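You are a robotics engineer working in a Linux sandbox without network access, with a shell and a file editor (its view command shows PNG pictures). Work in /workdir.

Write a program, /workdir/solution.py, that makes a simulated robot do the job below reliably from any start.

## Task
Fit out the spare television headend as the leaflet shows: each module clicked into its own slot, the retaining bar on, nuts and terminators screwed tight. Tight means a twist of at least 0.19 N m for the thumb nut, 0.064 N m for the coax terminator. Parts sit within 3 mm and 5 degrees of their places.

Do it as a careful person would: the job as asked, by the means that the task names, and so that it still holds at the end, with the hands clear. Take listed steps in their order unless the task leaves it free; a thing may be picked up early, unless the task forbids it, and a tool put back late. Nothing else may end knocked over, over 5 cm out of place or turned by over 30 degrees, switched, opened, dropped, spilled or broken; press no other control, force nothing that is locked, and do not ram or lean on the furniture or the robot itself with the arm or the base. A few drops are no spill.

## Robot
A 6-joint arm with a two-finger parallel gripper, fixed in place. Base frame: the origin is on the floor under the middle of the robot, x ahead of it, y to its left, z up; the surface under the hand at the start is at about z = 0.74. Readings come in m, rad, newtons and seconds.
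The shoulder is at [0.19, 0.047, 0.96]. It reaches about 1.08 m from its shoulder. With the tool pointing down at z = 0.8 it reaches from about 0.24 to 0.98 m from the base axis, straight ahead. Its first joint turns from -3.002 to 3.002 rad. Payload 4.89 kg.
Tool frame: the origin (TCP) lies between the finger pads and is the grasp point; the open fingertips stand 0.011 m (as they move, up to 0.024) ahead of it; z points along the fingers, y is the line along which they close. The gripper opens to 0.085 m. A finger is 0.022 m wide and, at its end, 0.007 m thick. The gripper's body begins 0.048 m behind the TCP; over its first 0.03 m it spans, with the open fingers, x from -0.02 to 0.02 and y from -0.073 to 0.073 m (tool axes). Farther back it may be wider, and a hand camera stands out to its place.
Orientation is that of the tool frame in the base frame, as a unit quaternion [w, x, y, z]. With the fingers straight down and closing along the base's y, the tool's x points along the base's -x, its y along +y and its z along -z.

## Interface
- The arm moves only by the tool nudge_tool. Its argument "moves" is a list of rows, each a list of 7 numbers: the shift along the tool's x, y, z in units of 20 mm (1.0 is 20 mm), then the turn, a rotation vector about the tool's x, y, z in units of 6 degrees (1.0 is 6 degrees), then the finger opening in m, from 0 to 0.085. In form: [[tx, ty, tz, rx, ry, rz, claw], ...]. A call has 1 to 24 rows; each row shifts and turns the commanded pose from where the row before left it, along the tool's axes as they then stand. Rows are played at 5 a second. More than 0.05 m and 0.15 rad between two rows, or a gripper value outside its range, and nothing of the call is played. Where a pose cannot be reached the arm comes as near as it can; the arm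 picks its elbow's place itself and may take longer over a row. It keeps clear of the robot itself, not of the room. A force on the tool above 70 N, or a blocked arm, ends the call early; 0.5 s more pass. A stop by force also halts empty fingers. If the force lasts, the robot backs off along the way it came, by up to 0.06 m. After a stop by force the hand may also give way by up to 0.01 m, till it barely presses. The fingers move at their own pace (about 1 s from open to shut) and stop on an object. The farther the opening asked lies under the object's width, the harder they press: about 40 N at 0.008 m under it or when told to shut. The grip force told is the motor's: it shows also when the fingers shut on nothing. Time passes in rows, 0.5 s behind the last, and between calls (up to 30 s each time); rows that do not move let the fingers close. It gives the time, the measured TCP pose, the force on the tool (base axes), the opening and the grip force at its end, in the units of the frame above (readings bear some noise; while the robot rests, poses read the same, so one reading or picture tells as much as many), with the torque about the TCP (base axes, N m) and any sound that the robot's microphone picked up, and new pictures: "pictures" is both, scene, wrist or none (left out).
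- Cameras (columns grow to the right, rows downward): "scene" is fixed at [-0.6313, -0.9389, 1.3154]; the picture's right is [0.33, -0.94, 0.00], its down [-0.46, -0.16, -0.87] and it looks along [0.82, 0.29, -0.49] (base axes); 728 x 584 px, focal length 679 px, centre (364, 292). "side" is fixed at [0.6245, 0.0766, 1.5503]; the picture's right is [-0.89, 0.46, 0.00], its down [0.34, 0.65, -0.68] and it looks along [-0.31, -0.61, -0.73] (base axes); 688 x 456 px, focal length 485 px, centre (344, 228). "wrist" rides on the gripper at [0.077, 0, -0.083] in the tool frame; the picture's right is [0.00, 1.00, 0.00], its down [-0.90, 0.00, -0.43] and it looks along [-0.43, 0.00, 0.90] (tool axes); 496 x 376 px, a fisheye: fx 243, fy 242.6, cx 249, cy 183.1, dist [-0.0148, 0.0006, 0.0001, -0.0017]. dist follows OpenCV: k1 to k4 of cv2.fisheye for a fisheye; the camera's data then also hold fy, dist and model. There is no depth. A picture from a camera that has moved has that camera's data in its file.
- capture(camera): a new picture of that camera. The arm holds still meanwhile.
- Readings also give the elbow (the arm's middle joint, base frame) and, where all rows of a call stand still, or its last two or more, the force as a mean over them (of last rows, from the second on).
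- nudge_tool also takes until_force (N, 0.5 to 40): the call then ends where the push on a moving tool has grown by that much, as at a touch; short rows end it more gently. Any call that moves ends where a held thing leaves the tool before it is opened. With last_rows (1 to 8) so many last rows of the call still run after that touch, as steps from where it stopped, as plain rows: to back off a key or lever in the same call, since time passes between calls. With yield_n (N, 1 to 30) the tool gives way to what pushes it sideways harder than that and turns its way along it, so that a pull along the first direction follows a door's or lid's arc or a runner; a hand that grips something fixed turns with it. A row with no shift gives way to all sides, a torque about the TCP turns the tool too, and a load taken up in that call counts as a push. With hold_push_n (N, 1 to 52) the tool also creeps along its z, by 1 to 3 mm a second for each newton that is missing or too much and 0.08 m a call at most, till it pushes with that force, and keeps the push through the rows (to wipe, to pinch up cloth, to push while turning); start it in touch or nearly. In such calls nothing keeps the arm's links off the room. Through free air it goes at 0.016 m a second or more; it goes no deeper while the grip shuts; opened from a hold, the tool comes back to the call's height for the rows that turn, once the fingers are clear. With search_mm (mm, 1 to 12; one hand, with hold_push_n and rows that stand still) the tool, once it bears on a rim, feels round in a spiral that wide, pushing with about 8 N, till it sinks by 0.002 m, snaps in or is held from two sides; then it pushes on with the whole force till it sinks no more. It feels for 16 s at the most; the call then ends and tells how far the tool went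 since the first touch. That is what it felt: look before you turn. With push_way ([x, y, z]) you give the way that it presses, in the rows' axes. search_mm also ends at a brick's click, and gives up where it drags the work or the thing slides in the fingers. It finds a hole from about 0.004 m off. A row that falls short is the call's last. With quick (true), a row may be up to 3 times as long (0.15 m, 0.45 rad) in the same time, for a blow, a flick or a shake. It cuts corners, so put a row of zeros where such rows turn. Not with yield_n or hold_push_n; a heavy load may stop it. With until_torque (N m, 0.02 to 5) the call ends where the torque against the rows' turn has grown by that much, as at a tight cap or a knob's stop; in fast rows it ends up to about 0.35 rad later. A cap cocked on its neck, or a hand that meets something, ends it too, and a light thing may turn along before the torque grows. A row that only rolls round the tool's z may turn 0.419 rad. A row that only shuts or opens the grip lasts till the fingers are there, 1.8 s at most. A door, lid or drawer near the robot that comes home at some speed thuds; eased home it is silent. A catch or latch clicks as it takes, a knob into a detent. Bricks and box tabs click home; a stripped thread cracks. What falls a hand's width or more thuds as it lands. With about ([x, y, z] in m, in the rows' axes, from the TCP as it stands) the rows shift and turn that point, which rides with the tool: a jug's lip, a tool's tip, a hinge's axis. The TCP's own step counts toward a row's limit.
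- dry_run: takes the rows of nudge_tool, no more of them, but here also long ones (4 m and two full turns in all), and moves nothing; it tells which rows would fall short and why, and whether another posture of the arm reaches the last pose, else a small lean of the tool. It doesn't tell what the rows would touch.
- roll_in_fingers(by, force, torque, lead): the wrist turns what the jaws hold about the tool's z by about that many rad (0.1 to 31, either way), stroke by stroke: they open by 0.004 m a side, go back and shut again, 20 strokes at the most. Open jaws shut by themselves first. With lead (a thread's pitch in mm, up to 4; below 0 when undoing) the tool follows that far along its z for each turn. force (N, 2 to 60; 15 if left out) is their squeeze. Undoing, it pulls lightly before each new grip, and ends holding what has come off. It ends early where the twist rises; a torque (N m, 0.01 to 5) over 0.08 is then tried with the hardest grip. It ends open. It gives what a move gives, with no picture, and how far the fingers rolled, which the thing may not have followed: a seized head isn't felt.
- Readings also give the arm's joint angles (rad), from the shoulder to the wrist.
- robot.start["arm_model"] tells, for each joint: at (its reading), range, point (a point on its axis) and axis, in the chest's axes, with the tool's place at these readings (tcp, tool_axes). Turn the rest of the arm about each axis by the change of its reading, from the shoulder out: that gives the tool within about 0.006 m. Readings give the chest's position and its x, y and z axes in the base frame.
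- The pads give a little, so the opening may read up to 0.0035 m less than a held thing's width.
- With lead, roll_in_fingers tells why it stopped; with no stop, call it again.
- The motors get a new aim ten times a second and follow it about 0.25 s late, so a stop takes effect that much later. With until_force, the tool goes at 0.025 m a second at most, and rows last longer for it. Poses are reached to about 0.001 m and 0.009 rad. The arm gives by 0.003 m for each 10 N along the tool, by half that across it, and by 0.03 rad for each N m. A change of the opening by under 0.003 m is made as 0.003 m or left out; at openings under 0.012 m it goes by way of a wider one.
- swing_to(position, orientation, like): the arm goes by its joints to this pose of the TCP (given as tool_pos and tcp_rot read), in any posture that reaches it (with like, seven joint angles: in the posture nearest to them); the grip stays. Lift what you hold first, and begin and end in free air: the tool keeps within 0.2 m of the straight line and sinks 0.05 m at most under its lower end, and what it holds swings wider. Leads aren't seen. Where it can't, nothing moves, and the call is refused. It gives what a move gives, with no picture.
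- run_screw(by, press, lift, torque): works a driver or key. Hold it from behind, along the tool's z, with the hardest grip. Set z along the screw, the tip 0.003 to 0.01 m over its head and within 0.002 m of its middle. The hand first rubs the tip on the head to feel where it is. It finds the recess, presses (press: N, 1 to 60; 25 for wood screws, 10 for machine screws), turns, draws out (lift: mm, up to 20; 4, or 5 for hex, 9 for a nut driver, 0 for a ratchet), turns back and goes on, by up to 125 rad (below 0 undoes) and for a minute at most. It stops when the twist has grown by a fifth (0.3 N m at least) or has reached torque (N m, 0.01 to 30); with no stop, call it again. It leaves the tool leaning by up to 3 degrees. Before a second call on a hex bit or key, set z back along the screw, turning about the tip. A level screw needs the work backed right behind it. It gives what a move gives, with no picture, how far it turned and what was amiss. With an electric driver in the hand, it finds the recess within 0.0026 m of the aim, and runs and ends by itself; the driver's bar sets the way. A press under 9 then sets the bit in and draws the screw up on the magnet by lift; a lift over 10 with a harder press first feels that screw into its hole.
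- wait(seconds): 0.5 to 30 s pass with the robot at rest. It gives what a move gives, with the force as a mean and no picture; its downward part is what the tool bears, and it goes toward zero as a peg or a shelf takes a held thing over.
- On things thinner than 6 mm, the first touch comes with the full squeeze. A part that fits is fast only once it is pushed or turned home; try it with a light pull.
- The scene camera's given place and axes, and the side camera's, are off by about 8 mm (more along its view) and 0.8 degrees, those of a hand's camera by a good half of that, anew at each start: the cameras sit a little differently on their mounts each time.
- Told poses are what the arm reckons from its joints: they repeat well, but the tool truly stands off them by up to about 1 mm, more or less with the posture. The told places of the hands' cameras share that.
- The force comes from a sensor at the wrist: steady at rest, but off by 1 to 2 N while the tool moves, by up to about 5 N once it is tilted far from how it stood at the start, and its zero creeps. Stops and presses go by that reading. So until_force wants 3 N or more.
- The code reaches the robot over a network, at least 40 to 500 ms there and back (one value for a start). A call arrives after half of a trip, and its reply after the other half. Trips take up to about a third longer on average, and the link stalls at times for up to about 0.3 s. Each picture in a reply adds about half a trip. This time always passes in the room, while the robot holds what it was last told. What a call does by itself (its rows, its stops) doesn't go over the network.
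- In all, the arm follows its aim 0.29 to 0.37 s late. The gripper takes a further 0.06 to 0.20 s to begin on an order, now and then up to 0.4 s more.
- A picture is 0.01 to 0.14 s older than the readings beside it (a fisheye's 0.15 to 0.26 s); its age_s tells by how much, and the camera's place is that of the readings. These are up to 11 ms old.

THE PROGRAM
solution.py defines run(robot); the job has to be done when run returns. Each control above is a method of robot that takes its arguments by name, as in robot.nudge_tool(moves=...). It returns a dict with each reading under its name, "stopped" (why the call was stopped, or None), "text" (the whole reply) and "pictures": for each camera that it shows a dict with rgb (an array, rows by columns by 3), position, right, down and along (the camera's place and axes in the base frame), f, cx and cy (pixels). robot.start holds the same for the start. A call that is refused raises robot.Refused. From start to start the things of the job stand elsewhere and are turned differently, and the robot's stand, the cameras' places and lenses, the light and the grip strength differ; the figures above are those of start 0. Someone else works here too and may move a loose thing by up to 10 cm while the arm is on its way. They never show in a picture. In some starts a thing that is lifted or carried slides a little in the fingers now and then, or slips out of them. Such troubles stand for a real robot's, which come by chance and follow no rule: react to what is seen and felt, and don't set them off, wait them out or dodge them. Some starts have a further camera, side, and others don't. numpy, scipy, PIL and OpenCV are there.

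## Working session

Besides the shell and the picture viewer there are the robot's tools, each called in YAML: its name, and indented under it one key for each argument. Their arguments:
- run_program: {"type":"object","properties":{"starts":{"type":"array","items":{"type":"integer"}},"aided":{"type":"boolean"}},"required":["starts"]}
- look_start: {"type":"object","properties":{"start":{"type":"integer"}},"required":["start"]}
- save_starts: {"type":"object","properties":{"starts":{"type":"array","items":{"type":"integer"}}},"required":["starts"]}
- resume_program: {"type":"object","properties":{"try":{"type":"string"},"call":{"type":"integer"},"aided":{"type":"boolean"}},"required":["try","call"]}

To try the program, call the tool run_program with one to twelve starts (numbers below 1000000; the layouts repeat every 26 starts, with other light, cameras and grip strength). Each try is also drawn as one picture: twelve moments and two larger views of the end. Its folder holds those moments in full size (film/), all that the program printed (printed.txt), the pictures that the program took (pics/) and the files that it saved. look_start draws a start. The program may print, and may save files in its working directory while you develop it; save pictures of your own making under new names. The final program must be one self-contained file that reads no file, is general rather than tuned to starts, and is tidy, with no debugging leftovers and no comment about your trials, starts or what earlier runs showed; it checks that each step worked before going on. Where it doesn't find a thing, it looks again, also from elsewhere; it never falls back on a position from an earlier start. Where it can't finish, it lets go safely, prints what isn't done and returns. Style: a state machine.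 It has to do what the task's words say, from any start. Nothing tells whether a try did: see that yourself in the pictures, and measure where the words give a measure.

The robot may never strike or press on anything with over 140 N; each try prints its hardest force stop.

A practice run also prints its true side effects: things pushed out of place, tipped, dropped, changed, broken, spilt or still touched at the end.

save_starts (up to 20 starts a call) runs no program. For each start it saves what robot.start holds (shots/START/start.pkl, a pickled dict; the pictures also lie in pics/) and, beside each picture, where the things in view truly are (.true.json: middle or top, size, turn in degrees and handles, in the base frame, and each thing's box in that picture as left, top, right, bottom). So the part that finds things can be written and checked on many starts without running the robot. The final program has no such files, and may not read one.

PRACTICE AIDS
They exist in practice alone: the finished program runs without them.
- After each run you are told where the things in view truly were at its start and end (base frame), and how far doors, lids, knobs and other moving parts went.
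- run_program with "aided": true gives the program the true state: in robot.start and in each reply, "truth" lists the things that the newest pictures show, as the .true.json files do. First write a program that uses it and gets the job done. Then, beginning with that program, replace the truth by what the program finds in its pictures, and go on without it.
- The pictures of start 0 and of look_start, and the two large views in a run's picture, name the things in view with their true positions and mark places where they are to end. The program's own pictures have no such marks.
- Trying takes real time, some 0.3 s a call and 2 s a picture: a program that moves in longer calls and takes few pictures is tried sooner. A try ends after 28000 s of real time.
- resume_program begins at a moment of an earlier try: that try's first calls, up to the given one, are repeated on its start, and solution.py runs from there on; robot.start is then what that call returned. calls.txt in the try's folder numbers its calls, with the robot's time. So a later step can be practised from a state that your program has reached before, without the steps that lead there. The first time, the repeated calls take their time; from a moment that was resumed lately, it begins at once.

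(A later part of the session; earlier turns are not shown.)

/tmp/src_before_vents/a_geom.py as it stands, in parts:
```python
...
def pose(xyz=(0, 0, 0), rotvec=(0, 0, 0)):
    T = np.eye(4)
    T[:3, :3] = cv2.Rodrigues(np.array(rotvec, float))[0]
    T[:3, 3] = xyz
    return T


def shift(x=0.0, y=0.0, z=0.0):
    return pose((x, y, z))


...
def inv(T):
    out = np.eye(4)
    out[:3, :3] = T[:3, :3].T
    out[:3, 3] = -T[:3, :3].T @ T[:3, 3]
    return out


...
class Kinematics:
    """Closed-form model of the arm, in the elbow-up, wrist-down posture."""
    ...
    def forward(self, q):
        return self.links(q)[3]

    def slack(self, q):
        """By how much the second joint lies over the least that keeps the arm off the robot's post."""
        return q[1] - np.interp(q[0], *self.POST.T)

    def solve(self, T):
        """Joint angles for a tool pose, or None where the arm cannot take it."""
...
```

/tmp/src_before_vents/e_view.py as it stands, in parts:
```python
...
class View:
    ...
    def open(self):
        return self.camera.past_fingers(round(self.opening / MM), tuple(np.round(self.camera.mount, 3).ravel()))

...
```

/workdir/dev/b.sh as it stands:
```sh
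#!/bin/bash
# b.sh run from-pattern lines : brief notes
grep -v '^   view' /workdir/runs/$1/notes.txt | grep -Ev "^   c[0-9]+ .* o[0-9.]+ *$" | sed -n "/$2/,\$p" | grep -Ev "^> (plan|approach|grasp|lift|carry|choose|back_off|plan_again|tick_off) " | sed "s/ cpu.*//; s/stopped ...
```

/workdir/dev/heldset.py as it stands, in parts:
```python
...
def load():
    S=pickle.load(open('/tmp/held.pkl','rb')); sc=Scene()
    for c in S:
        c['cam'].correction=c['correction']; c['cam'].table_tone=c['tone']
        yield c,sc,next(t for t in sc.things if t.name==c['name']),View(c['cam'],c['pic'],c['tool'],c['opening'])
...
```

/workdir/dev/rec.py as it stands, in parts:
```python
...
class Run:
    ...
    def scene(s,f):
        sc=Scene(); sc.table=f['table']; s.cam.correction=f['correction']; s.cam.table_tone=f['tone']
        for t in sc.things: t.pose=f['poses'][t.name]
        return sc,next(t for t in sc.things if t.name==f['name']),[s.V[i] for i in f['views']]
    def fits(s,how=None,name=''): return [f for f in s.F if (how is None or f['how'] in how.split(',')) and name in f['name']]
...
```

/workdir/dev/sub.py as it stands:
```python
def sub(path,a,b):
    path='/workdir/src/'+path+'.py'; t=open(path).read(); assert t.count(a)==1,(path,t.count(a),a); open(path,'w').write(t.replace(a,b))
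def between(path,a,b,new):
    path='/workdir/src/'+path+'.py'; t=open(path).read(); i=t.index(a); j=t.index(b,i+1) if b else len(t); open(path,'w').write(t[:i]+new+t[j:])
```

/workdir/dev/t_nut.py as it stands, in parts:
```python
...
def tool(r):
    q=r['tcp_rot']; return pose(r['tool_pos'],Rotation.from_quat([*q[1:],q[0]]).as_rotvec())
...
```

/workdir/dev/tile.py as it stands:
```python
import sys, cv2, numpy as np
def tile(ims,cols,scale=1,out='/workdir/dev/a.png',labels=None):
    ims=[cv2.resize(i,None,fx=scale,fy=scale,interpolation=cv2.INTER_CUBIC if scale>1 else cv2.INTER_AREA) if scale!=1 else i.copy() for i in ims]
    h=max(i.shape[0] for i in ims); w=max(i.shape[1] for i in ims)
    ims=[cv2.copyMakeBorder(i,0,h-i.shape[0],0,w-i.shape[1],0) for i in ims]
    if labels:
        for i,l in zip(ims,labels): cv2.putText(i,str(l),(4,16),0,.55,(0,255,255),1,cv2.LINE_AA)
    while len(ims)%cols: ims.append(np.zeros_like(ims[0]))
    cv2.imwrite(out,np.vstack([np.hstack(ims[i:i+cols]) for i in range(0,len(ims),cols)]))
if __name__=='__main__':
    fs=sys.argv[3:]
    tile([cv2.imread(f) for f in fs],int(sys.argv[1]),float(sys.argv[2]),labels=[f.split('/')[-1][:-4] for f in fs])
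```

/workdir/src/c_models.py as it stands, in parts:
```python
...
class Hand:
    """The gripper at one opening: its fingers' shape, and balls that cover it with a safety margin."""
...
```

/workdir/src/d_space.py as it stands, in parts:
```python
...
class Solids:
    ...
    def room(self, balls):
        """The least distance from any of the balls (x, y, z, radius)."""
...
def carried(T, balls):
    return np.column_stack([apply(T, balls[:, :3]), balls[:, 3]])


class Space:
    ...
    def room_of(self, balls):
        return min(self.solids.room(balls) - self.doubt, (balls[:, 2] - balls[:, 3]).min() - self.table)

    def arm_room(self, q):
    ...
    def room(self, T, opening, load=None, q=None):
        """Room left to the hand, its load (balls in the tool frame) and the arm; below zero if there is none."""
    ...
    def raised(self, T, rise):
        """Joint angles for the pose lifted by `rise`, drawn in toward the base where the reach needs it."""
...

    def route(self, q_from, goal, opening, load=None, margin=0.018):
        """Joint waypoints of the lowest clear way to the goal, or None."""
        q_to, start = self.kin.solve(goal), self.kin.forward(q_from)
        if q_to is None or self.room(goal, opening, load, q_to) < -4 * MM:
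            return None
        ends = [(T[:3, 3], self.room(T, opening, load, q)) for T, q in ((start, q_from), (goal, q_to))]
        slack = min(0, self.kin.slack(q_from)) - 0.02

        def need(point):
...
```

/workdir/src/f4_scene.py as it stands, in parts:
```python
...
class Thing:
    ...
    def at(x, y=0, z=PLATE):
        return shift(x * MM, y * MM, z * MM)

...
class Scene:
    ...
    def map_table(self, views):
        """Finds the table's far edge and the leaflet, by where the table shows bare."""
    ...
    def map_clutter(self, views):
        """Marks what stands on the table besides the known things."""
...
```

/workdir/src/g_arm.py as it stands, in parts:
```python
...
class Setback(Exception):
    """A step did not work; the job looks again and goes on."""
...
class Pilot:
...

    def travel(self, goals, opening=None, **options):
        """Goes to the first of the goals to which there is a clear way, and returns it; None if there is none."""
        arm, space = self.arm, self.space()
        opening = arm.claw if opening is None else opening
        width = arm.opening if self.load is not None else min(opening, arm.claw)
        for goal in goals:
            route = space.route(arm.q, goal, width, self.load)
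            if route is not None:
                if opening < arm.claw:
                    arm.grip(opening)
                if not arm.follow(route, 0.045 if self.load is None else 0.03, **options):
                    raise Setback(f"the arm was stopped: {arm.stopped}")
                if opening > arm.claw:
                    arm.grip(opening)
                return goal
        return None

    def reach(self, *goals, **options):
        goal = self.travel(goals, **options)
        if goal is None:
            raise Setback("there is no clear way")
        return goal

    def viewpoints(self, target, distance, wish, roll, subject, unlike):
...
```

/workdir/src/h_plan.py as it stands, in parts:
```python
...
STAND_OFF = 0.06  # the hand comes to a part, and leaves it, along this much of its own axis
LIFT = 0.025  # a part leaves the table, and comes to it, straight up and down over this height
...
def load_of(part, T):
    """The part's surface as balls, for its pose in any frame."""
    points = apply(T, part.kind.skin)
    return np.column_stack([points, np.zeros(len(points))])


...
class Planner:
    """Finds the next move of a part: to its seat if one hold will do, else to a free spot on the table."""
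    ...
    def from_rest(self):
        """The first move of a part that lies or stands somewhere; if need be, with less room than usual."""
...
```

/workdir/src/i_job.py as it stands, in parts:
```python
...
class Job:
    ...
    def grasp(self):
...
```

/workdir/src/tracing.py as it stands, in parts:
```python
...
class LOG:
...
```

```bash
cd /workdir/dev; cat > t_way.py <<'EOF'
from rec import *
LOG.on=False
def setup(run,call):
    R=Run(run); s=run.split('start')[1]
    kin=Kinematics(pickle.load(open(f'/workdir/shots/{s}/start.pkl','rb')))
    f=[f for f in R.F if f['call']<=call][-1]
    sc,t,vs=R.scene(f); t.pose=f['pose']
    keep={x.name:x.pose for x in sc.things}
    f0=R.fits('footprint')[0]; sc.map_table([R.V[i] for i in f0['views']])
    f1=R.fits('follow')[1]; s1,_,_=R.scene(f1)
    for x,y in zip(sc.things,s1.things): x.pose=y.pose
    sc.map_clutter([R.V[i] for i in range(22)])
    for x in sc.things: x.pose=keep[x.name]
    return R,kin,sc,t,vs
def why(space,q,opening,load):
    T=space.kin.forward(q); hand=Hand.at(opening).balls
    return f"q{q.round(2)} hand {space.room_of(carried(T,hand))*1e3:.0f} load {space.room_of(carried(T,load))*1e3 if load is not None else 0:.0f} arm {space.arm_room(q)*1e3:.0f} slack {space.kin.slack(q):.2f}"
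def scan(space,q,opening,load):
    T=space.kin.forward(q); print('  at',T[:3,3].round(3),'z',T[:3,2].round(2),why(space,q,opening,load))
    for rise in (0.025,0.05,0.08,0.11,0.15,0.2,0.27):
        top=space.raised(T,rise)
        if top is None: print('   ',rise,None); continue
        qs=np.linspace(q,top,9); rooms=[space.room(space.kin.forward(x),opening,load,x) for x in qs]
        print('   ',rise,(np.array(rooms)*1e3).round().astype(int),why(space,qs[np.argmin(rooms)],opening,load))
if __name__=='__main__':
  for run,call in (('021_start95',434),('021_start94',470),('021_start96',372)):
    R,kin,sc,t,vs=setup(run,call); print(run,t.name,len(sc.clutter))
    mv=Planner(sc,kin,t).from_rest()
    if '95' in run:
        space=sc.space(kin); scan(space,kin.solve(vs[-1].tool),mv.grasp.gape,None); scan(space,kin.solve(mv.tool@shift(z=-STAND_OFF)),mv.grasp.gape,None)
    else:
        held=inv(mv.tool)@t.pose; t.pose=None; space=sc.space(kin); load=load_of(t,held)
        scan(space,kin.solve(shift(z=mv.lift)@mv.tool),mv.grasp.width,load)
        goal=sc.chassis.pose@mv.target if mv.to_seat else mv.target
        scan(space,kin.solve(shift(z=t.hover if mv.to_seat else LIFT)@goal@inv(held)),mv.grasp.width,load)
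EOF
sleep 20; OMP_NUM_THREADS=1 python t_way.py 2>&1 | cut -c1-150
```

```text
021_start95 rear terminator 3
  at [ 0.425 -0.29   0.802] z [-0.48 -0.4  -0.78] q[-0.64  0.46  2.11  2.4   2.22 -2.71] hand 27 load 0 arm 46 slack 1.06
    0.025 [27 30 33 37 40 43 46 46 46] q[-0.64  0.46  2.11  2.4   2.22 -2.71] hand 27 load 0 arm 46 slack 1.06
    0.05 [27 33 40 46 46 46 46 46 46] q[-0.64  0.46  2.11  2.4   2.22 -2.71] hand 27 load 0 arm 46 slack 1.06
    0.08 [27 37 46 46 46 46 46 46 46] q[-0.64  0.46  2.11  2.4   2.22 -2.71] hand 27 load 0 arm 46 slack 1.06
    0.11 [27 40 46 46 46 46 46 46 46] q[-0.64  0.46  2.11  2.4   2.22 -2.71] hand 27 load 0 arm 46 slack 1.06
    0.15 [27 45 46 46 46 46 46 46 46] q[-0.64  0.46  2.11  2.4   2.22 -2.71] hand 27 load 0 arm 46 slack 1.06
    0.2 [27 46 46 46 46 46 46 46 46] q[-0.64  0.46  2.11  2.4   2.22 -2.71] hand 27 load 0 arm 46 slack 1.06
    0.27 [27 46 46 46 46 46 46 46 46] q[-0.64  0.46  2.11  2.4   2.22 -2.71] hand 27 load 0 arm 46 slack 1.06
  at [ 0.45  -0.319  0.81 ] z [-0.71  0.02 -0.71] q[-0.73  0.65  1.63  1.63  2.05 -0.54] hand 26 load 0 arm 18 slack 1.25
    0.025 [18 18 18 18 18 18 18 18 18] q[-0.73  0.65  1.63  1.63  2.05 -0.54] hand 26 load 0 arm 18 slack 1.25
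    0.05 [18 18 18 18 18 18 18 18 18] q[-0.73  0.65  1.63  1.63  2.05 -0.54] hand 26 load 0 arm 18 slack 1.25
    0.08 [18 18 18 18 18 18 18 18 18] q[-0.73  0.65  1.63  1.63  2.05 -0.54] hand 26 load 0 arm 18 slack 1.25
    0.11 [18 18 18 18 18 18 18 18 18] q[-0.73  0.65  1.63  1.63  2.05 -0.54] hand 26 load 0 arm 18 slack 1.25
    0.15 [18 18 18 18 18 18 18 18 18] q[-0.73  0.65  1.63  1.63  2.05 -0.54] hand 26 load 0 arm 18 slack 1.25
    0.2 [18 18 18 18 18 18 18 18 18] q[-0.73  0.65  1.63  1.63  2.05 -0.54] hand 26 load 0 arm 18 slack 1.25
    0.27 [18 18 18 18 18 18 18 18 18] q[-0.73  0.65  1.63  1.63  2.05 -0.54] hand 26 load 0 arm 18 slack 1.25
021_start94 rear terminator 4
  at [ 0.198 -0.613  0.793] z [-0.11 -0.7  -0.71] q[-1.5   0.74  2.16  3.67  1.73  0.16] hand 11 load 25 arm 48 slack 0.92
    0.025 [11 11 11 11 12 12 12 13 13] q[-1.5   0.74  2.16  3.67  1.73  0.16] hand 11 load 25 arm 48 slack 0.92
    0.05 [11 11 11 12 13 11  9 10 10] q[-1.5   0.64  2.17  3.58  1.73  0.16] hand 9 load 27 arm 48 slack 0.82
    0.08 [11 11 11 10  8  8 12 19 20] q[-1.5   0.63  2.16  3.57  1.73  0.16] hand 8 load 25 arm 48 slack 0.81
    0.11 [11 11 10  7  8 17 20 21 27] q[-1.5   0.63  2.16  3.56  1.73  0.16] hand 7 load 23 arm 48 slack 0.81
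    0.15 [11 10  5  6 18 19 27 39 48] q[-1.5   0.64  2.15  3.57  1.73  0.16] hand 5 load 24 arm 48 slack 0.82
    0.2 [11  9  2 15 19 33 48 48 48] q[-1.5   0.62  2.14  3.53  1.73  0.16] hand 2 load 16 arm 48 slack 0.80
    0.27 [11  3  9 18 39 48 48 48 48] q[-1.5   0.66  2.14  3.57  1.73  0.16] hand 3 load 25 arm 48 slack 0.84
  at [ 0.076 -0.555  0.793] z [ 0.61  0.35 -0.71] q[-1.98  0.69  1.61  1.62  1.14  0.48] hand 26 load 25 arm 48 slack 0.03
    0.025 [25 28 31 34 37 40 43 47 48] q[-1.98  0.69  1.61  1.62  1.14  0.48] hand 26 load 25 arm 48 slack 0.03
    0.05 [25 31 37 43 48 48 48 48 48] q[-1.98  0.69  1.61  1.62  1.14  0.48] hand 26 load 25 arm 48 slack 0.03
    0.08 [25 34 44 48 48 48 48 48 48] q[-1.98  0.69  1.61  1.62  1.14  0.48] hand 26 load 25 arm 48 slack 0.03
    0.11 [25 38 48 48 48 48 48 48 48] q[-1.98  0.69  1.61  1.62  1.14  0.48] hand 26 load 25 arm 48 slack 0.03
    0.15 [25 42 48 48 48 48 48 48 48] q[-1.98  0.69  1.61  1.62  1.14  0.48] hand 26 load 25 arm 48 slack 0.03
    0.2 [25 47 48 48 48 48 48 48 48] q[-1.98  0.69  1.61  1.62  1.14  0.48] hand 26 load 25 arm 48 slack 0.03
    0.27 [25 48 48 48 48 48 48 48 48] q[-1.98  0.69  1.61  1.62  1.14  0.48] hand 26 load 25 arm 48 slack 0.03
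021_start96 retaining bar 3
  at [ 0.429 -0.522  0.799] z [ 0.04 -0.36 -0.93] q[-1.12  0.58  1.96  2.89  1.69  1.09] hand 8 load 23 arm 48 slack 1.08
    0.025 [ 8  9 10 11 12 13 15 17 19] q[-1.12  0.58  1.96  2.89  1.69  1.09] hand 8 load 23 arm 48 slack 1.08
    0.05 [ 8 10 12 14 18 19 14 10  9] q[-1.12  0.58  1.96  2.89  1.69  1.09] hand 8 load 23 arm 48 slack 1.08
    0.08 [ 8 11 14 19 12  7  8  9 13] q[-1.12  0.49  1.94  2.77  1.69  1.09] hand 17 load 7 arm 48 slack 0.99
    0.11 [ 8 11 19 10  6  6 13 14 22] q[-1.12  0.48  1.93  2.76  1.69  1.09] hand 17 load 6 arm 48 slack 0.98
    0.15 [ 8 12 13  4  6 10 20 38 48] q[-1.12  0.48  1.92  2.76  1.69  1.09] hand 15 load 4 arm 48 slack 0.98
    0.2 [ 8 15  2  2  7 28 48 48 48] q[-1.12  0.5   1.92  2.77  1.69  1.09] hand 11 load 2 arm 48 slack 1.00
    0.27 [ 8 12 -1  0 34 48 48 48 48] q[-1.12  0.49  1.89  2.73  1.69  1.09] hand 11 load -1 arm 48 slack 0.98
  at [ 0.464 -0.554  0.901] z [ 0.01 -0.36 -0.93] q[-1.08  0.49  1.75  2.56  1.74  1.22] hand 29 load 9 arm 48 slack 1.02
    0.025 [ 9 11 14 17 20 23 26 29 32] q[-1.08  0.49  1.75  2.56  1.74  1.22] hand 29 load 9 arm 48 slack 1.02
    0.05 [ 9 14 20 26 32 38 45 48 48] q[-1.08  0.49  1.75  2.56  1.74  1.22] hand 29 load 9 arm 48 slack 1.02
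    0.08 [ 9 17 27 37 47 48 48 48 48] q[-1.08  0.49  1.75  2.56  1.74  1.22] hand 29 load 9 arm 48 slack 1.02
    0.11 [ 9 21 34 47 48 48 48 48 48] q[-1.08  0.49  1.75  2.56  1.74  1.22] hand 29 load 9 arm 48 slack 1.02
    0.15 [ 9 25 43 48 48 48 48 48 48] q[-1.08  0.49  1.75  2.56  1.74  1.22] hand 29 load 9 arm 48 slack 1.02
    0.2 [ 9 30 48 48 48 48 48 48 48] q[-1.08  0.49  1.75  2.56  1.74  1.22] hand 29 load 9 arm 48 slack 1.02
    0.27 [ 9 38 48 48 48 48 48 48 48] q[-1.08  0.49  1.75  2.56  1.74  1.22] hand 29 load 9 arm 48 slack 1.02
```

```bash
cd /workdir/dev; python - <<'EOF'
from sub import *
sub('g_arm','''    def travel(self, goals, opening=None, **options):''','''    def travel(self, goals, opening=None, margin=0.018, **options):''')
sub('g_arm','space.route(arm.q, goal, width, self.load)','space.route(arm.q, goal, width, self.load, margin)')
sub('g_arm','''        goal = self.travel(goals, **options)
        if goal is None:
            raise Setback("there is no clear way")
        return goal
''','''        """The same, with less room to spare if need be."""
        for margin in (0.018, 0.003):
            goal = self.travel(goals, margin=margin, **options)
            if goal is not None:
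                return goal
        raise Setback("there is no clear way")
''')
sub('d_space','def route(self, q_from, goal, opening, load=None, margin=0.018):','def route(self, q_from, goal, opening, load, margin):')
EOF
W=130 ./b.sh 021_start91 '!! power module: it slipped' 400 | sed '/> insert power/,$d' | grep -E "power|^>" | head -30;  W=130 ./b.sh 021_start95 '> inspect front term' 14
```

```text
!! power module: it slipped out of the fingers
> search power module t167
  find power module 0.43 at[371,51,23] tilt89 TRUE[-1.3,-2.7,17.2]
  find power module 0.62 at[374,55,23] tilt89 TRUE[-1.9,2.6,17.3]
> inspect power module t219
  follow power module 0.40 at[374,53,25] tilt85 moved 7.8 TRUE[-1.0,0.6,15.9]
  find power module 0.38 at[373,52,27] tilt81 moved 15.1 TRUE[-0.4,-0.5,13.6]
> search power module t236
  find power module 0.49 at[372,51,34] tilt71 TRUE[-1.1,-2.2,6.8]
  find power module 0.47 at[372,54,23] tilt89 TRUE[-2.7,0.3,17.3]
  find power module 0.47 at[373,50,23] tilt89 TRUE[0.2,-1.4,17.3]
  find power module 0.21 at[-117,146,0] tilt89 TRUE[-413.3,-280.2,40.6]
  find power module 0.39 at[-797,365,125] tilt64 TRUE[-1049.5,-606.0,-84.0]
  find power module 0.51 at[10,458,70] tilt42 TRUE[-545.0,29.9,-29.4]
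  find power module 0.18 at[-7,-410,23] tilt89 TRUE[57.0,-595.6,17.3]
  find power module 0.15 at[-652,-438,23] tilt89 TRUE[-379.7,-1071.3,17.3]
!! power module: it is not in sight
> search power module t417
  find power module 0.34 at[872,-62,133] tilt81 TRUE[432.1,271.6,-92.1]
  find power module 0.67 at[374,52,41] tilt57 TRUE[-0.1,0.8,-0.8]
> inspect power module t472
  follow power module 0.65 at[374,53,41] tilt58 moved 1.2 TRUE[-0.6,1.2,-0.2]
  find power module 0.27 at[370,57,23] tilt89 moved 51.2 TRUE[-6.6,0.5,17.3]
  polish power module 1.00 at[374,53,41] tilt58 moved 0.0 TRUE[-0.6,1.2,-0.2]
  confirm power module 0.72 at[374,54,41] tilt58 moved 1.3 TRUE[-1.5,1.4,-0.7]
  polish power module 1.00 at[374,53,41] tilt58 moved 0.0 TRUE[-0.8,1.1,-0.8]
  held power module 0.77 at[-136,0,182] tilt1 slid[-1.2,1.3,-0.4][-0.2,0.8,0.2] TRUE[0.1,2.0,-0.0]
> inspect front terminator t1332
  follow front terminator 0.93 at[235,257,6] tilt89 moved 1.6 TRUE[0.7,-0.7,0.4]
  hole None None
!! front terminator: its ends are not in sight
   c347 p[456.4,-894.5,828.5] d[-0.2,-0.2,-0.7] F[1.5,-2.1,2.9] o0.0852 {uf25}  
> inspect front terminator t1354
  follow front terminator 0.92 at[235,257,6] tilt89 moved 0.7 TRUE[0.9,-0.3,0.9]
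  hole None None
!! front terminator: its ends are not in sight
   c352 p[456.4,-894.2,828.5] d[0.2,0.1,-0.2] F[1.1,-2.3,2.2] o0.0852 {uf25}  
> inspect front terminator t1372
  follow front terminator 0.92 at[235,257,5] tilt88 moved 0.4 TRUE[1.1,-0.2,1.1]
  hole None 0.1771068572998047
  level front terminator 1.00 at[234,257,7] tilt90 moved 0.0 TRUE[0.2,-0.9,-0.8]
```

```bash
cd /workdir; ls; ls src dev; wc -l src/*; cat dev/build.py; cat dev/cfg.json
```

```text
dev
pics
runs
shots
solution.py
src
start0
dev:
__pycache__
a.png
b.png
b.sh
ba.py
basic.py
build.py
c3.py
cal.pkl
cfg.json
ch_par.pkl
col.pkl
col.py
data.py
devsol.py
e2.py
easel.py
f0.png
f1.png
f10.png
f11.png
f16.png
f2.png
f22.png
f24.png
f4.png
f5.png
f7.png
f9.png
gt.pkl
gt.py
held.py
heldset.py
lay.py
m_ch.py
m_mod.py
m_scene_0.png
m_scene_18.png
m_scene_9.png
m_side_0.png
m_side_18.png
m_side_9.png
m_wrist_0.png
m_wrist_18.png
m_wrist_9.png
mont.py
n.sh
o1
o2
pos3.pkl
rec.py
show.py
sol_015.py
sub.py
survey.py
t1.py
t2.py
t3.py
t4.py
t5.py
t6.py
t7.py
t_bar.py
t_bay.py
t_col.py
t_dbg.py
t_dbg2.py
t_find.py
t_h10.py
t_h11.py
t_h11r.py
t_h6.py
t_h6r.py
t_h7.py
t_h8.py
t_h8r.py
t_h9.py
t_held.py
t_held2.py
t_held3.py
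t_held4.py
t_held5.py
t_ins.py
t_ins2.py
t_kin.py
t_map.py
t_nut.py
t_plan.py
t_s1.py
t_s2.py
t_stand.py
t_twin.py
t_vent.py
t_way.py
tile.py
truth.py
vis0.py
why.py

src:
__pycache__
a_geom.py
b_shape.py
c_models.py
d_space.py
e_view.py
f1_edges.py
f2_kinds.py
f3_search.py
f4_scene.py
g_arm.py
h_plan.py
head.txt
i_job.py
tracing.py
      0 src/__pycache__
    161 src/a_geom.py
    157 src/b_shape.py
    100 src/c_models.py
    120 src/d_space.py
    156 src/e_view.py
    108 src/f1_edges.py
    113 src/f2_kinds.py
    118 src/f3_search.py
    374 src/f4_scene.py
    179 src/g_arm.py
    163 src/h_plan.py
      6 src/head.txt
    518 src/i_job.py
     45 src/tracing.py
   2318 total
"""build.py dev|final: writes /workdir/solution.py"""
import sys,re,json
ORDER='a_geom b_shape c_models d_space e_view f1_edges f2_kinds f3_search f4_scene h_plan g_arm i_job'.split()
dev=sys.argv[1]=='dev'
out=[open('/workdir/src/head.txt').read().rstrip('\n')+'\n']
for name in ORDER:
    lines=open(f'/workdir/src/{name}.py').read().split('\n')
    lines=[l for l in lines if not (l.endswith('# BUILD-DROP') and (not dev or l.startswith('from ')))]
    text='\n'.join(lines).strip('\n')+'\n'
    out.append(text if name=='a_geom' else '\n\n'+text)
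    if dev and name=='a_geom':
        out.append('\n\n'+open('/workdir/src/tracing.py').read().replace('from a_geom import *\n',''))
text=''.join(out)
if dev:
    text+='''

import os
CFG=%r
def run(robot):
    only = CFG.get(os.getcwd().split('start')[-1])
    class Partial(Job):
        def choose(self):
            if not any(not p.done and any(w in p.name for w in only) for p in self.scene.parts): return self.finish
            parts = self.scene.parts
            self.scene.parts = [p for p in parts if any(w in p.name for w in only)]
            state = Job.choose(self)
            self.scene.parts = parts
            return state
        def plan(self):
            if 'DRAG' in only and not hasattr(self.part, 'dragged'):
                self.part.dragged = True
                return self.drag
            return Job.plan(self)
    (Partial if only else Job)(robot).run()
'''%json.load(open('/workdir/dev/cfg.json'))
open('/workdir/solution.py','w').write(text)
compile(text,'solution.py','exec'); print(len(text.split('\n')),'lines')
{}wc: src/__pycache__: Is a directory
```

```bash
cd /workdir; cat src/i_job.py
```

```text
from g_arm import *  # BUILD-DROP

# --------------------------------------------------------------------------------------------
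# The job, as a state machine: each state is a method that returns the next one
# --------------------------------------------------------------------------------------------
PATIENCE = 12  # setbacks that are borne for one part
SQUEEZE = 0.010  # the fingers are asked to close by this much more than a part's width
SURVEY = [(-0.42, -0.18), (-0.42, 0.12), (-0.14, 0.15), (0.14, 0.15), (0.42, 0.12), (0.42, -0.18), (0.14, -0.2), (-0.14, -0.2)]
CLOSE_UPS = [(-0.1, (0.5, 0, -1), 0), (-0.08, (0, 0, -1), 90), (0, (0, 0.55, -1), 90),  # where along the chassis, which way, and the roll
             (0.12, (0, 0.3, -1), 90), (0.1, (-0.5, 0, -1), 180), (0.1, (0, -0.1, -1), -90)]
PROBES = [(0, 0), (2, 0), (-2, 0), (0, 2), (0, -2), (4, 0), (-4, 0)]  # mm along and across the chassis, to feel for a slot's guides


class Job:
    def __init__(self, robot):
        self.arm, self.scene = Arm(robot), Scene()
        self.pilot = Pilot(self.arm, self.scene)
        self.part = self.scene.chassis  # the thing in work
        self.views = []  # the newest views of it
        self.last_seen = None  # where to look for it first, once it is lost
        self.move = None
        self.held = None  # its pose in the tool's frame, while it is in the fingers
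        self.target = None  # the tool's pose that puts it in its place
        self.refuge = None  # the pose to which the hand backs off after a setback
        self.tries = 0
        self.rechecked = set()  # what has been measured anew since the last step or setback
        self.to_go = 0.0  # how far a cap has still to be screwed down

    def run(self):
        state = self.find_chassis
        while state is not None:
            trace_state(self, state)  # BUILD-DROP
            try:
                state = state()
            except Exception as trouble:  # whatever went wrong, the hand has to be backed off safely
                trace_trouble(trouble)  # BUILD-DROP
                state = self.after(trouble)

    # ---- finding the things ----

    def find_chassis(self):
        scene, pilot, chassis = self.scene, self.pilot, self.scene.chassis
        floor = grid(shift(z=scene.table), 1.1, 1.1)
        floor = floor[:, floor[0, :, 0] > -0.4]
        views = [self.arm.look()]
        self.arm.camera.balance(views)
        chassis.pose = None
        bearing = np.arctan2(self.arm.tool[1, 3], self.arm.tool[0, 3])
        for turn in np.radians([0, 40, -40, 80, -80, 120, -120]):
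            for cloud, odds in itertools.islice(patches_of_colour(chassis.kind, [Sighting(views[-1], "red frame")], floor, 0.06), 2):
                near = pilot.look_round(odds @ cloud, 0.4, 3)
                fit = scene.find(chassis, near, floor)
                if fit.merit > 0.5:
                    chassis.pose, self.views = fit.pose, near
                    return self.survey
            views += pilot.look_at(apply(rot_z(bearing + turn), (0.65, 0, scene.table)), 0.5)
            self.arm.camera.balance(views)
        raise Setback("the chassis is not in sight")

    def look_over_table(self, stray=0.0):
        spots = SURVEY + self.scene.rng.normal(size=np.shape(SURVEY)) * stray
        return [view for xy in spots for view in self.pilot.look_at(apply(self.scene.chassis.pose, (*xy, 0)), 0.42)]

    def survey(self):
        scene, chassis = self.scene, self.scene.chassis
        views = self.views + self.look_over_table()
        self.arm.camera.balance(views)
        scene.square_up(views, mount_spread=(1, 1, 1, 0.2, 0.2, 0.2))
        if not scene.calibrate(views, 1):
            raise Setback("the chassis does not fit its pictures")
        scene.map_table(views)
        for x, way, roll in CLOSE_UPS:
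            views += self.pilot.look_at(apply(chassis.pose, (x, 0, PLATE * MM)), 0.22, chassis.pose[:3, :3] @ way, yaw_of(chassis.pose) + roll * DEG)
        self.views = views
        return self.feel_height

    def feel_height(self):
        """Touches the chassis's plate, since the pictures leave its height in doubt."""
        arm, scene = self.arm, self.scene
        over = scene.chassis.pose @ shift(0.135, 0.012, PLATE * MM + finger_reach(0) + 0.07)
        self.refuge = self.pilot.reach(*self.handiest([over @ rot_z(turn) @ DOWN for turn in (np.pi / 2, -np.pi / 2)]), opening=0.0)
        if not (arm.line(shift(z=-0.06) @ self.refuge, step=0.005, until_force=5) and arm.touch(shift(z=-0.082) @ self.refuge, 3)):
            raise Setback("its plate is not at the height that the pictures show")
        scene.table = arm.tool[2, 3] - finger_reach(0) - PLATE * MM
        arm.line(self.refuge)
        self.refuge = None
        if not scene.calibrate(self.views, 0.01):
            raise Setback("the chassis does not fit its pictures")
        return self.take_stock

    def take_stock(self):
        scene, views = self.scene, self.views
        scene.seek(scene.module_stand, views, scene.floor, 0.4)
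        if scene.seek(scene.card_stand, views, scene.floor, 0.35):
            above = self.pilot.look_round(scene.card_stand.centre + 0.05 * UP, 0.26, 3)
            scene.find_cards(above)
            views = views + above
        for part in scene.parts:
            if part.pose is None:
                scene.seek(part, views, scene.floor)
        scene.map_clutter(views)
        return self.choose

    def find_stand_again(self):
        """A card is not where it stood, so the stand may have been moved with all its cards."""
        scene, stand = self.scene, self.scene.card_stand
        self.rechecked.add(stand)
        views = self.pilot.look_round(self.last_seen if stand.pose is None else stand.centre + 0.05 * UP, 0.33, 3)
        before = {card: card.pose for card in scene.parts if scene.in_stand(card)}
        for card in before:
            card.pose = None
        if scene.seek(stand, views, grid(shift(*self.last_seen[:2], scene.table), 0.25, 0.25), 0.35):
            scene.find_cards(views)
        for card, T in before.items():
            card.pose = T if card.pose is None else card.pose
        return self.inspect

    def choose(self):
        self.part = next((part for part in self.scene.parts if not part.done), None)
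        self.last_seen, self.tries, self.rechecked = None, 0, set()
        if self.part is None:
            self.part = self.scene.chassis
            return self.withdraw
        return self.search if self.part.pose is None else self.inspect

    def search(self):
        """Looks for the part where it was lost, then all over the table, and closely wherever its colour shows."""
        scene, part = self.scene, self.part
        part.pose = None
        if self.last_seen is not None and self.seek_at(self.last_seen):
            return self.inspect
        views = self.look_over_table(stray=0.05)
        scene.refresh(None, views, part)
        if scene.seek(part, views, scene.floor) or any(map(self.seek_at, scene.likely_spots(part, views))):
            return self.inspect
        self.last_seen = scene.seat(part)[:3, 3] if self.last_seen is None else self.last_seen + scene.rng.normal(size=3) * 0.1
        raise Setback("it is not in sight")

    def seek_at(self, point):
        spot = np.r_[point[:2], self.scene.table]
        views = self.pilot.look_round(spot + 0.05 * UP, 0.28, 3)
        self.scene.refresh(spot, views, self.part)
        return self.scene.seek_near(self.part, views, spot)

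    def inspect(self):
        """Measures the part from close by."""
        scene, part = self.scene, self.part
        self.last_seen = part.centre
        self.views = self.pilot.look_round(part.centre, max(0.18, 1.6 * part.shape.radius), 2, part)
        in_stand = scene.in_stand(part)
        found = scene.follow(part, self.views)
        moved = np.linalg.norm(part.centre - self.last_seen)
        if in_stand and (moved > 0.008 or not found) and scene.card_stand not in self.rechecked:
            return self.find_stand_again
        if not found:
            return self.search
        if moved > 0.02:
            scene.refresh(self.last_seen, self.views, part)
            raise Setback("it is not where it was")
        if part.kind.round:
            axis = part.pose[:3, 2]
            for way in (-1, 1) * int(abs(axis[2]) < 0.7):
                self.views += self.pilot.look_at(part.centre, 0.17, way * axis - 0.9 * UP, subject=part)
            if not scene.orient(part, self.views):
                raise Setback("its ends are not in sight")
        if part is scene.bar and not scene.is_placed(part):
            scene.align(part, self.views)
        scene.polish(part, self.views)
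        return self.plan

    # ---- picking up and carrying ----

    def plan(self):
        part = self.part
        if self.scene.is_placed(part):
            return self.press if part.is_module else self.take_to_screw if part.thread else self.tick_off
        self.move = Planner(self.scene, self.arm.kin, part).from_rest()
        return self.drag if self.move is None else self.approach

    def drag(self):
        """Draws a part that the hand cannot grip a little way over the table, under the tips of the shut fingers."""
        arm, found = self.arm, Planner(self.scene, self.arm.kin, self.part).drag()
        if found is not None:
            tool, way = found
            self.refuge = self.pilot.reach(shift(z=0.04) @ tool, opening=0.0)
            if arm.touch(shift(z=-0.006) @ tool, 3):
                arm.line(shift(*way) @ arm.tool, step=0.003, hold_push_n=6, push_way=arm.down())
                self.part.pose, self.refuge = shift(*way) @ self.part.pose, shift(z=0.04) @ arm.tool
        raise Setback("the hand could not get at it")

    def approach(self):
        """Goes to the part and makes sure that it is still there."""
        part, move = self.part, self.move
        self.pilot.reach(move.tool @ shift(z=-STAND_OFF), opening=move.grasp.gape)
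        held, view = inv(move.tool) @ part.pose, self.arm.look()
        if not self.scene.confirm(part, view):
            raise Setback("it is not where it was")
        self.scene.polish(part, [*self.views, view])
        self.move = move._replace(tool=part.pose @ inv(held))
        return self.grasp

    def grasp(self):
        arm, move = self.arm, self.move
        self.refuge = arm.aim
        arm.line(move.tool @ shift(z=-0.045))
        if not arm.line(move.tool, step=0.004, until_force=6, still=2):
            if self.scene.in_stand(self.part):  # its handle may be at the other end
                self.part.pose = self.part.pose @ rot_z(np.pi)
            raise Setback("the fingers met something")
        miss = inv(arm.tool) @ move.tool
        arm.grip(move.grasp.width - SQUEEZE)
        if not -4.5 * MM < arm.opening - move.grasp.width < 2.5 * MM:
            arm.grip(move.grasp.gape)
            raise Setback("the fingers did not close on it")
        self.hold(pose(miss[:3, 3] * (1, 0, 1), rotvec_of(miss) * (0, 1, 0)) @ move.cock @ inv(move.tool) @ self.part.pose)
        return self.lift

    def hold(self, held):
        self.held, self.part.pose = held, None
        self.arm.held_width, self.pilot.load = self.arm.opening, load_of(self.part, held)

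    def forget_load(self):
        self.held = self.arm.held_width = self.pilot.load = None

    def release(self):
        """Opens the fingers and draws them back."""
        arm = self.arm
        self.part.pose = arm.tool @ self.held
        self.forget_load()
        arm.grip(self.move.grasp.gape)
        self.refuge = arm.aim @ shift(z=-STAND_OFF)
        if not arm.line(self.refuge, step=0.008):
            raise Setback("the hand was stopped on leaving it")
        self.refuge = None

    def lift(self):
        arm, start = self.arm, self.arm.aim
        self.refuge = None
        if not arm.line(shift(z=self.move.lift) @ start, step=0.005, until_force=15):
            arm.touch(start, 5)
            self.release()
            raise Setback("it is caught on something")
        if self.part.kind.round and self.move.to_seat:  # a cap stands out against the table, but not against the chassis
            self.measure_hold(arm.look())
        return self.carry

    def measure_hold(self, view):
        kind, expected = self.part.kind, self.held
        self.hold(self.scene.in_fingers(self.part, view, expected))
        if gap(self.held, expected)[1] > 10 * DEG and not kind.round or self.move.to_seat and not kind.fit_for_seat(self.held):
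            raise Setback("it has swung in the fingers")

    def goal(self):
        return self.scene.chassis.pose @ self.move.target if self.move.to_seat else self.move.target

    def over_goal(self):
        """The tool's pose that holds the part clear over the place where it is to go."""
        sunk = self.scene.table - apply(self.goal(), self.part.shape.corners)[:, 2].min()
        return shift(z=self.part.hover if self.move.to_seat else LIFT + sunk) @ self.goal() @ inv(self.held)

    def carry(self):
        """Takes the part over its place, and measures it in the fingers."""
        arm, part, move = self.arm, self.part, self.move
        over = self.over_goal()
        if move.to_seat and over[2, 2] > -0.95:  # a leaning hand's load hides what is under it
            back = -unit(over[:3, 0] * (1, 1, 0))
            if self.pilot.travel((shift(*(far * back + 0.02 * UP)) @ over for far in (0.13, 0.09)), pictures="wrist") is not None:
                if self.sight_chassis(arm.look()) is None:
                    return self.find_chassis_again
        self.refuge = self.pilot.reach(over, pictures="wrist")
        view = arm.look()
        if not (part.kind.round and move.to_seat):
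            self.measure_hold(view)
        if not move.to_seat:
            self.target = move.target @ inv(self.held)
            return self.put_down
        chassis = self.sight_chassis(view)
        if chassis is None:
            return self.find_chassis_again
        self.target = chassis @ move.target @ inv(self.held)
        self.tries += 1
        return self.insert if part.is_module else self.start_thread if part.thread else self.lay_bar

    def sight_chassis(self, view):
        T = self.scene.sight_chassis(view, [(self.part.shape, view.tool @ self.held)])
        return self.scene.chassis.pose if T is None and self.scene.chassis in self.rechecked else T

    def find_chassis_again(self):
        scene, chassis = self.scene, self.scene.chassis
        self.refuge = None
        views = self.pilot.look_round(chassis.centre, 0.33, 3)
        if not scene.follow(chassis, views):
            raise Setback("the chassis is not in sight")
        scene.square_up(views)
        scene.polish(chassis, views)
        scene.put_chassis(chassis.pose)
        self.rechecked.add(chassis)
        return self.plan_again

    def plan_again(self):
        """Finds a way on for the part in the fingers; after many tries it is put down to be taken anew."""
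        set_down = self.tries > 0 and (self.tries % 2 == 0 or self.part.kind.round) or self.part.setbacks % 5 == 4
        self.move = Planner(self.scene, self.arm.kin, self.part).from_hand(self.move.grasp, self.held, set_down) or self.move
        return self.carry

    def height(self):
        """How far the held part stands over its target."""
        return (self.arm.tool @ self.held)[2, 3] - (self.target @ self.held)[2, 3]

    def lower(self, height, force):
        """Goes down until the part is this far over its target. Tells whether it got there untouched."""
        return self.arm.line(shift(z=height) @ self.target, step=0.004, until_force=force, still=2)

    def put_down(self):
        if self.lower(0.006, 10):
            self.arm.touch(shift(z=-0.012) @ self.target, 3)
        self.release()
        self.part.moves += 1
        if self.part.moves % 4 == 0:
            raise Setback("it has been taken anew many times")
        return self.inspect

    # ---- modules ----

    def insert(self):
        """Eases the module into the mouth of its slot, and pushes it down its guides as far as the fingers have room."""
        arm, space = self.arm, self.pilot.space()
        depth = next((h for h in (0.002, 0.007) if space.room(shift(z=h) @ self.target, arm.opening) > 0), LET_GO)
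        arm.line(shift(z=self.part.hover) @ self.target)
        arm.heard = ""
        if self.lower(0.082, 6) and self.feel_for_guides():
            self.lower(depth, 20)
        if self.height() > 0.025:
            raise Setback("it did not go into its slot")
        rise = self.height()
        self.release()
        self.part.pose = shift(z=rise) @ self.scene.seat(self.part)
        return self.press

    def feel_for_guides(self):
        """Tells whether the module has entered its guides, whose tops lie a little under the plate."""
        arm = self.arm
        for probe in PROBES:
            aside = shift(*(self.scene.chassis.pose[:3, :2] @ probe * MM)) @ self.target
            if any(probe) and not arm.line(shift(z=0.078) @ aside, step=0.004, until_force=10, still=1):
                break
            if not arm.touch(shift(z=0.06) @ aside, 13):
                note(f"  guides at {probe}")  # BUILD-DROP
                self.target = blend(self.target, aside, 0.6)
                return True
            if self.height() > 0.077:
                break
        return False

    def press(self):
        """Pushes a module home with the tips of the shut fingers."""
        arm, part, seat = self.arm, self.part, self.scene.seat(self.part)
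        home = seat @ shift(0, HANDLE_Y * MM, HANDLE_TOP * MM + finger_reach(0))
        rise = part.pose[2, 3] - seat[2, 3] + 0.015
        self.refuge = self.pilot.reach(*self.handiest([home @ shift(z=rise) @ rot_z(k * np.pi / 2) @ DOWN for k in range(4)]), opening=0.0)
        for force in (25, 38):
            if arm.line(shift(z=-rise - 0.022) @ self.refuge, step=0.003, until_force=force, still=2):
                raise Setback("it is not in its slot")
            height = arm.tool[2, 3] - home[2, 3]
            note(f"  press {height * 1e3:.1f} {arm.heard}")  # BUILD-DROP
            arm.line(self.refuge)
            if "snap" in arm.heard and height < 2 * MM:
                return self.tick_off
        if height > 0.8 * MM:
            raise Setback("it did not click home")
        return self.tick_off

    def handiest(self, goals):
        """Those of the goals that the arm can take, the nearest first."""
        solved = [(self.arm.kin.solve(T), T) for T in goals]
        return [T for _, T in sorted(((np.abs(q - self.arm.q).max(), T) for q, T in solved if q is not None), key=lambda pair: pair[0])]

    # ---- the bar ----

    def feel_for_hole(self):
        self.arm.play([], still=6, hold_push_n=8, search_mm=4, push_way=self.arm.down())

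    def lay_bar(self):
        arm = self.arm
        arm.line(shift(z=self.part.hover) @ self.target)
        for _ in range(3):
            arm.touch(shift(z=-0.004) @ self.target, 4)
            if self.height() < 0.008:
                self.release()
                return self.inspect
            self.feel_for_hole()
            self.target = shift(z=-self.height()) @ arm.tool
        raise Setback("it did not go over the studs")

    # ---- nuts and terminators ----

    def start_thread(self):
        """Sets the cap on its stud or port."""
        arm, part = self.arm, self.part
        length = part.thread.top * MM - part.seat[2, 3]
        arm.line(shift(z=part.hover) @ self.target)
        if not arm.touch(self.target, 3):
            raise Setback("it met no thread")
        if self.height() > length - 1.5 * MM:
            self.feel_for_hole()
        note(f"  on thread {self.height() * 1e3:.1f} of {length * 1e3:.1f}")  # BUILD-DROP
        if self.height() > length + 1 * MM or np.linalg.norm((arm.tool - self.target)[:2, 3]) > 5 * MM:
            raise Setback("it did not find its thread")
        return self.catch_thread

    def catch_thread(self):
        """Turns the cap back and forth under a light push, without letting go. Its thread has caught if a light pull does not lift it."""
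        arm = self.arm
        back = np.clip(-0.5 - arm.q[5], -3.2, 0)
        for turn in back, min(3.2, 2.8 - arm.q[5] - back):
            axis = shift(*apply(arm.tool @ self.held, self.part.shape.centre))
            turns = np.linspace(0, turn, int(abs(turn) / 0.14) + 2)[1:]
            arm.play([axis @ rot_z(-angle) @ inv(axis) @ arm.tool for angle in turns], hold_push_n=6)
        self.to_go = self.height()
        if not arm.touch(shift(z=0.012) @ arm.tool, 3):
            raise Setback("its thread did not catch")
        note(f"  caught {self.to_go * 1e3:.1f} {self.height() * 1e3:.1f}")  # BUILD-DROP
        arm.line(shift(z=self.to_go - self.height()) @ arm.tool)
        return self.screw

    def take_to_screw(self):
        """Takes hold of a cap that sits on its thread already."""
        arm, part, grasp = self.arm, self.part, self.part.kind.grasps[0]
        seat = self.scene.seat(part)
        there = shift(*(part.centre - apply(seat, part.shape.centre))) @ seat
        over = self.handiest([shift(z=0.03) @ there @ turn @ grasp.tool for turn in part.kind.turns])
        self.refuge = self.pilot.reach(*over, opening=grasp.gape)
        self.move = Move(grasp, None, None, 0, part.seat, True)
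        if not arm.line(shift(z=-0.03) @ self.refuge, step=0.004, until_force=6, still=2):
            raise Setback("the fingers met something")
        self.held = inv(arm.tool) @ there
        self.target = seat @ inv(self.held)
        self.to_go = self.height()
        return self.screw

    def screw(self):
        """Rolls the cap down its thread until the twist rises, which has to be near the thread's end."""
        arm, part = self.arm, self.part
        self.forget_load()
        part.pose = self.scene.seat(part)
        self.refuge = shift(z=0.04) @ arm.tool
        while self.to_go > -0.005:
            self.to_go -= arm.roll(part.thread) / (2 * np.pi) * part.thread.pitch * MM
            note(f"  screw {self.to_go * 1e3:.1f} hand {(arm.tool - self.target)[2, 3] * 1e3:.1f} off {((arm.tool - self.target)[:2, 3] * 1e3).round(1)} tilt {np.arccos(-arm.tool[2, 2]) / DEG:.1f}")  # BUILD-DROP
            if arm.stopped:
                break
            arm.line(frame((*arm.tool[:2, 3], self.target[2, 3] + max(self.to_go, 0)), arm.tool[:3, 1], -UP), still=2)
        tight = "rose to the torque" in arm.stopped
        arm.grip(self.move.grasp.gape)
        arm.line(shift(z=0.04) @ arm.tool, step=0.008)
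        self.refuge = None
        if not tight or self.to_go > 0.003:
            raise Setback("it did not come tight")
        return self.tick_off

    # ---- the end of a step, and of the job ----

    def tick_off(self):
        self.part.done, self.part.pose, self.refuge = True, self.scene.seat(self.part), None
        return self.choose

    def withdraw(self):
        """Leaves the hand clear of the work."""
        self.pilot.travel(shift(z=rise) @ self.arm.aim for rise in (0.15, 0.08, 0.04))
        return self.finish

    def finish(self):
        left = [part.name for part in self.scene.parts if not part.done]
        print("Not done: " + ", ".join(left) if left else "The headend is fitted out.")
        return None

    # ---- setbacks ----

    def after(self, trouble):
        part = self.part
        print(f"{part.name}: {trouble}")
        note(f"!! {part.name}: {trouble}")  # BUILD-DROP
        part.setbacks += 1
        self.rechecked = set()
        if isinstance(trouble, Dropped):
            self.last_seen = apply(self.arm.tool @ self.held, part.shape.centre)
            self.forget_load()
            self.arm.claw = min(self.move.grasp.gape, 0.085)
        return self.back_off if part.setbacks < PATIENCE + 3 else self.finish

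    def back_off(self):
        """Draws the hand back. A part that does not come along is let go where it sticks."""
        arm, part = self.arm, self.part
        refuge, self.refuge = shift(z=0.02) @ arm.aim if self.refuge is None else self.refuge, None
        if self.held is None:
            arm.line(refuge, step=0.008, until_force=25)
        elif arm.touch(refuge, 4 if part.thread else 15) and self.move.to_seat and gap(arm.tool @ self.held, self.goal())[0] < part.hover:
            self.release()
        if part.setbacks >= PATIENCE:
            return self.give_up
        if part is self.scene.chassis:
            return self.find_chassis
        if self.held is not None:
            return self.plan_again
        return self.search if part.pose is None else self.inspect

    def give_up(self):
        """Puts down what the hand holds."""
        if self.held is not None:
            self.move = Planner(self.scene, self.arm.kin, self.part).from_hand(self.move.grasp, self.held, True) or self.move
            self.pilot.travel([self.over_goal()], until_force=15)
            self.arm.touch(shift(z=self.scene.table - self.arm.aim[2, 3]) @ self.arm.aim, 6)
            self.release()
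        return self.withdraw


def run(robot):
    Job(robot).run()
```

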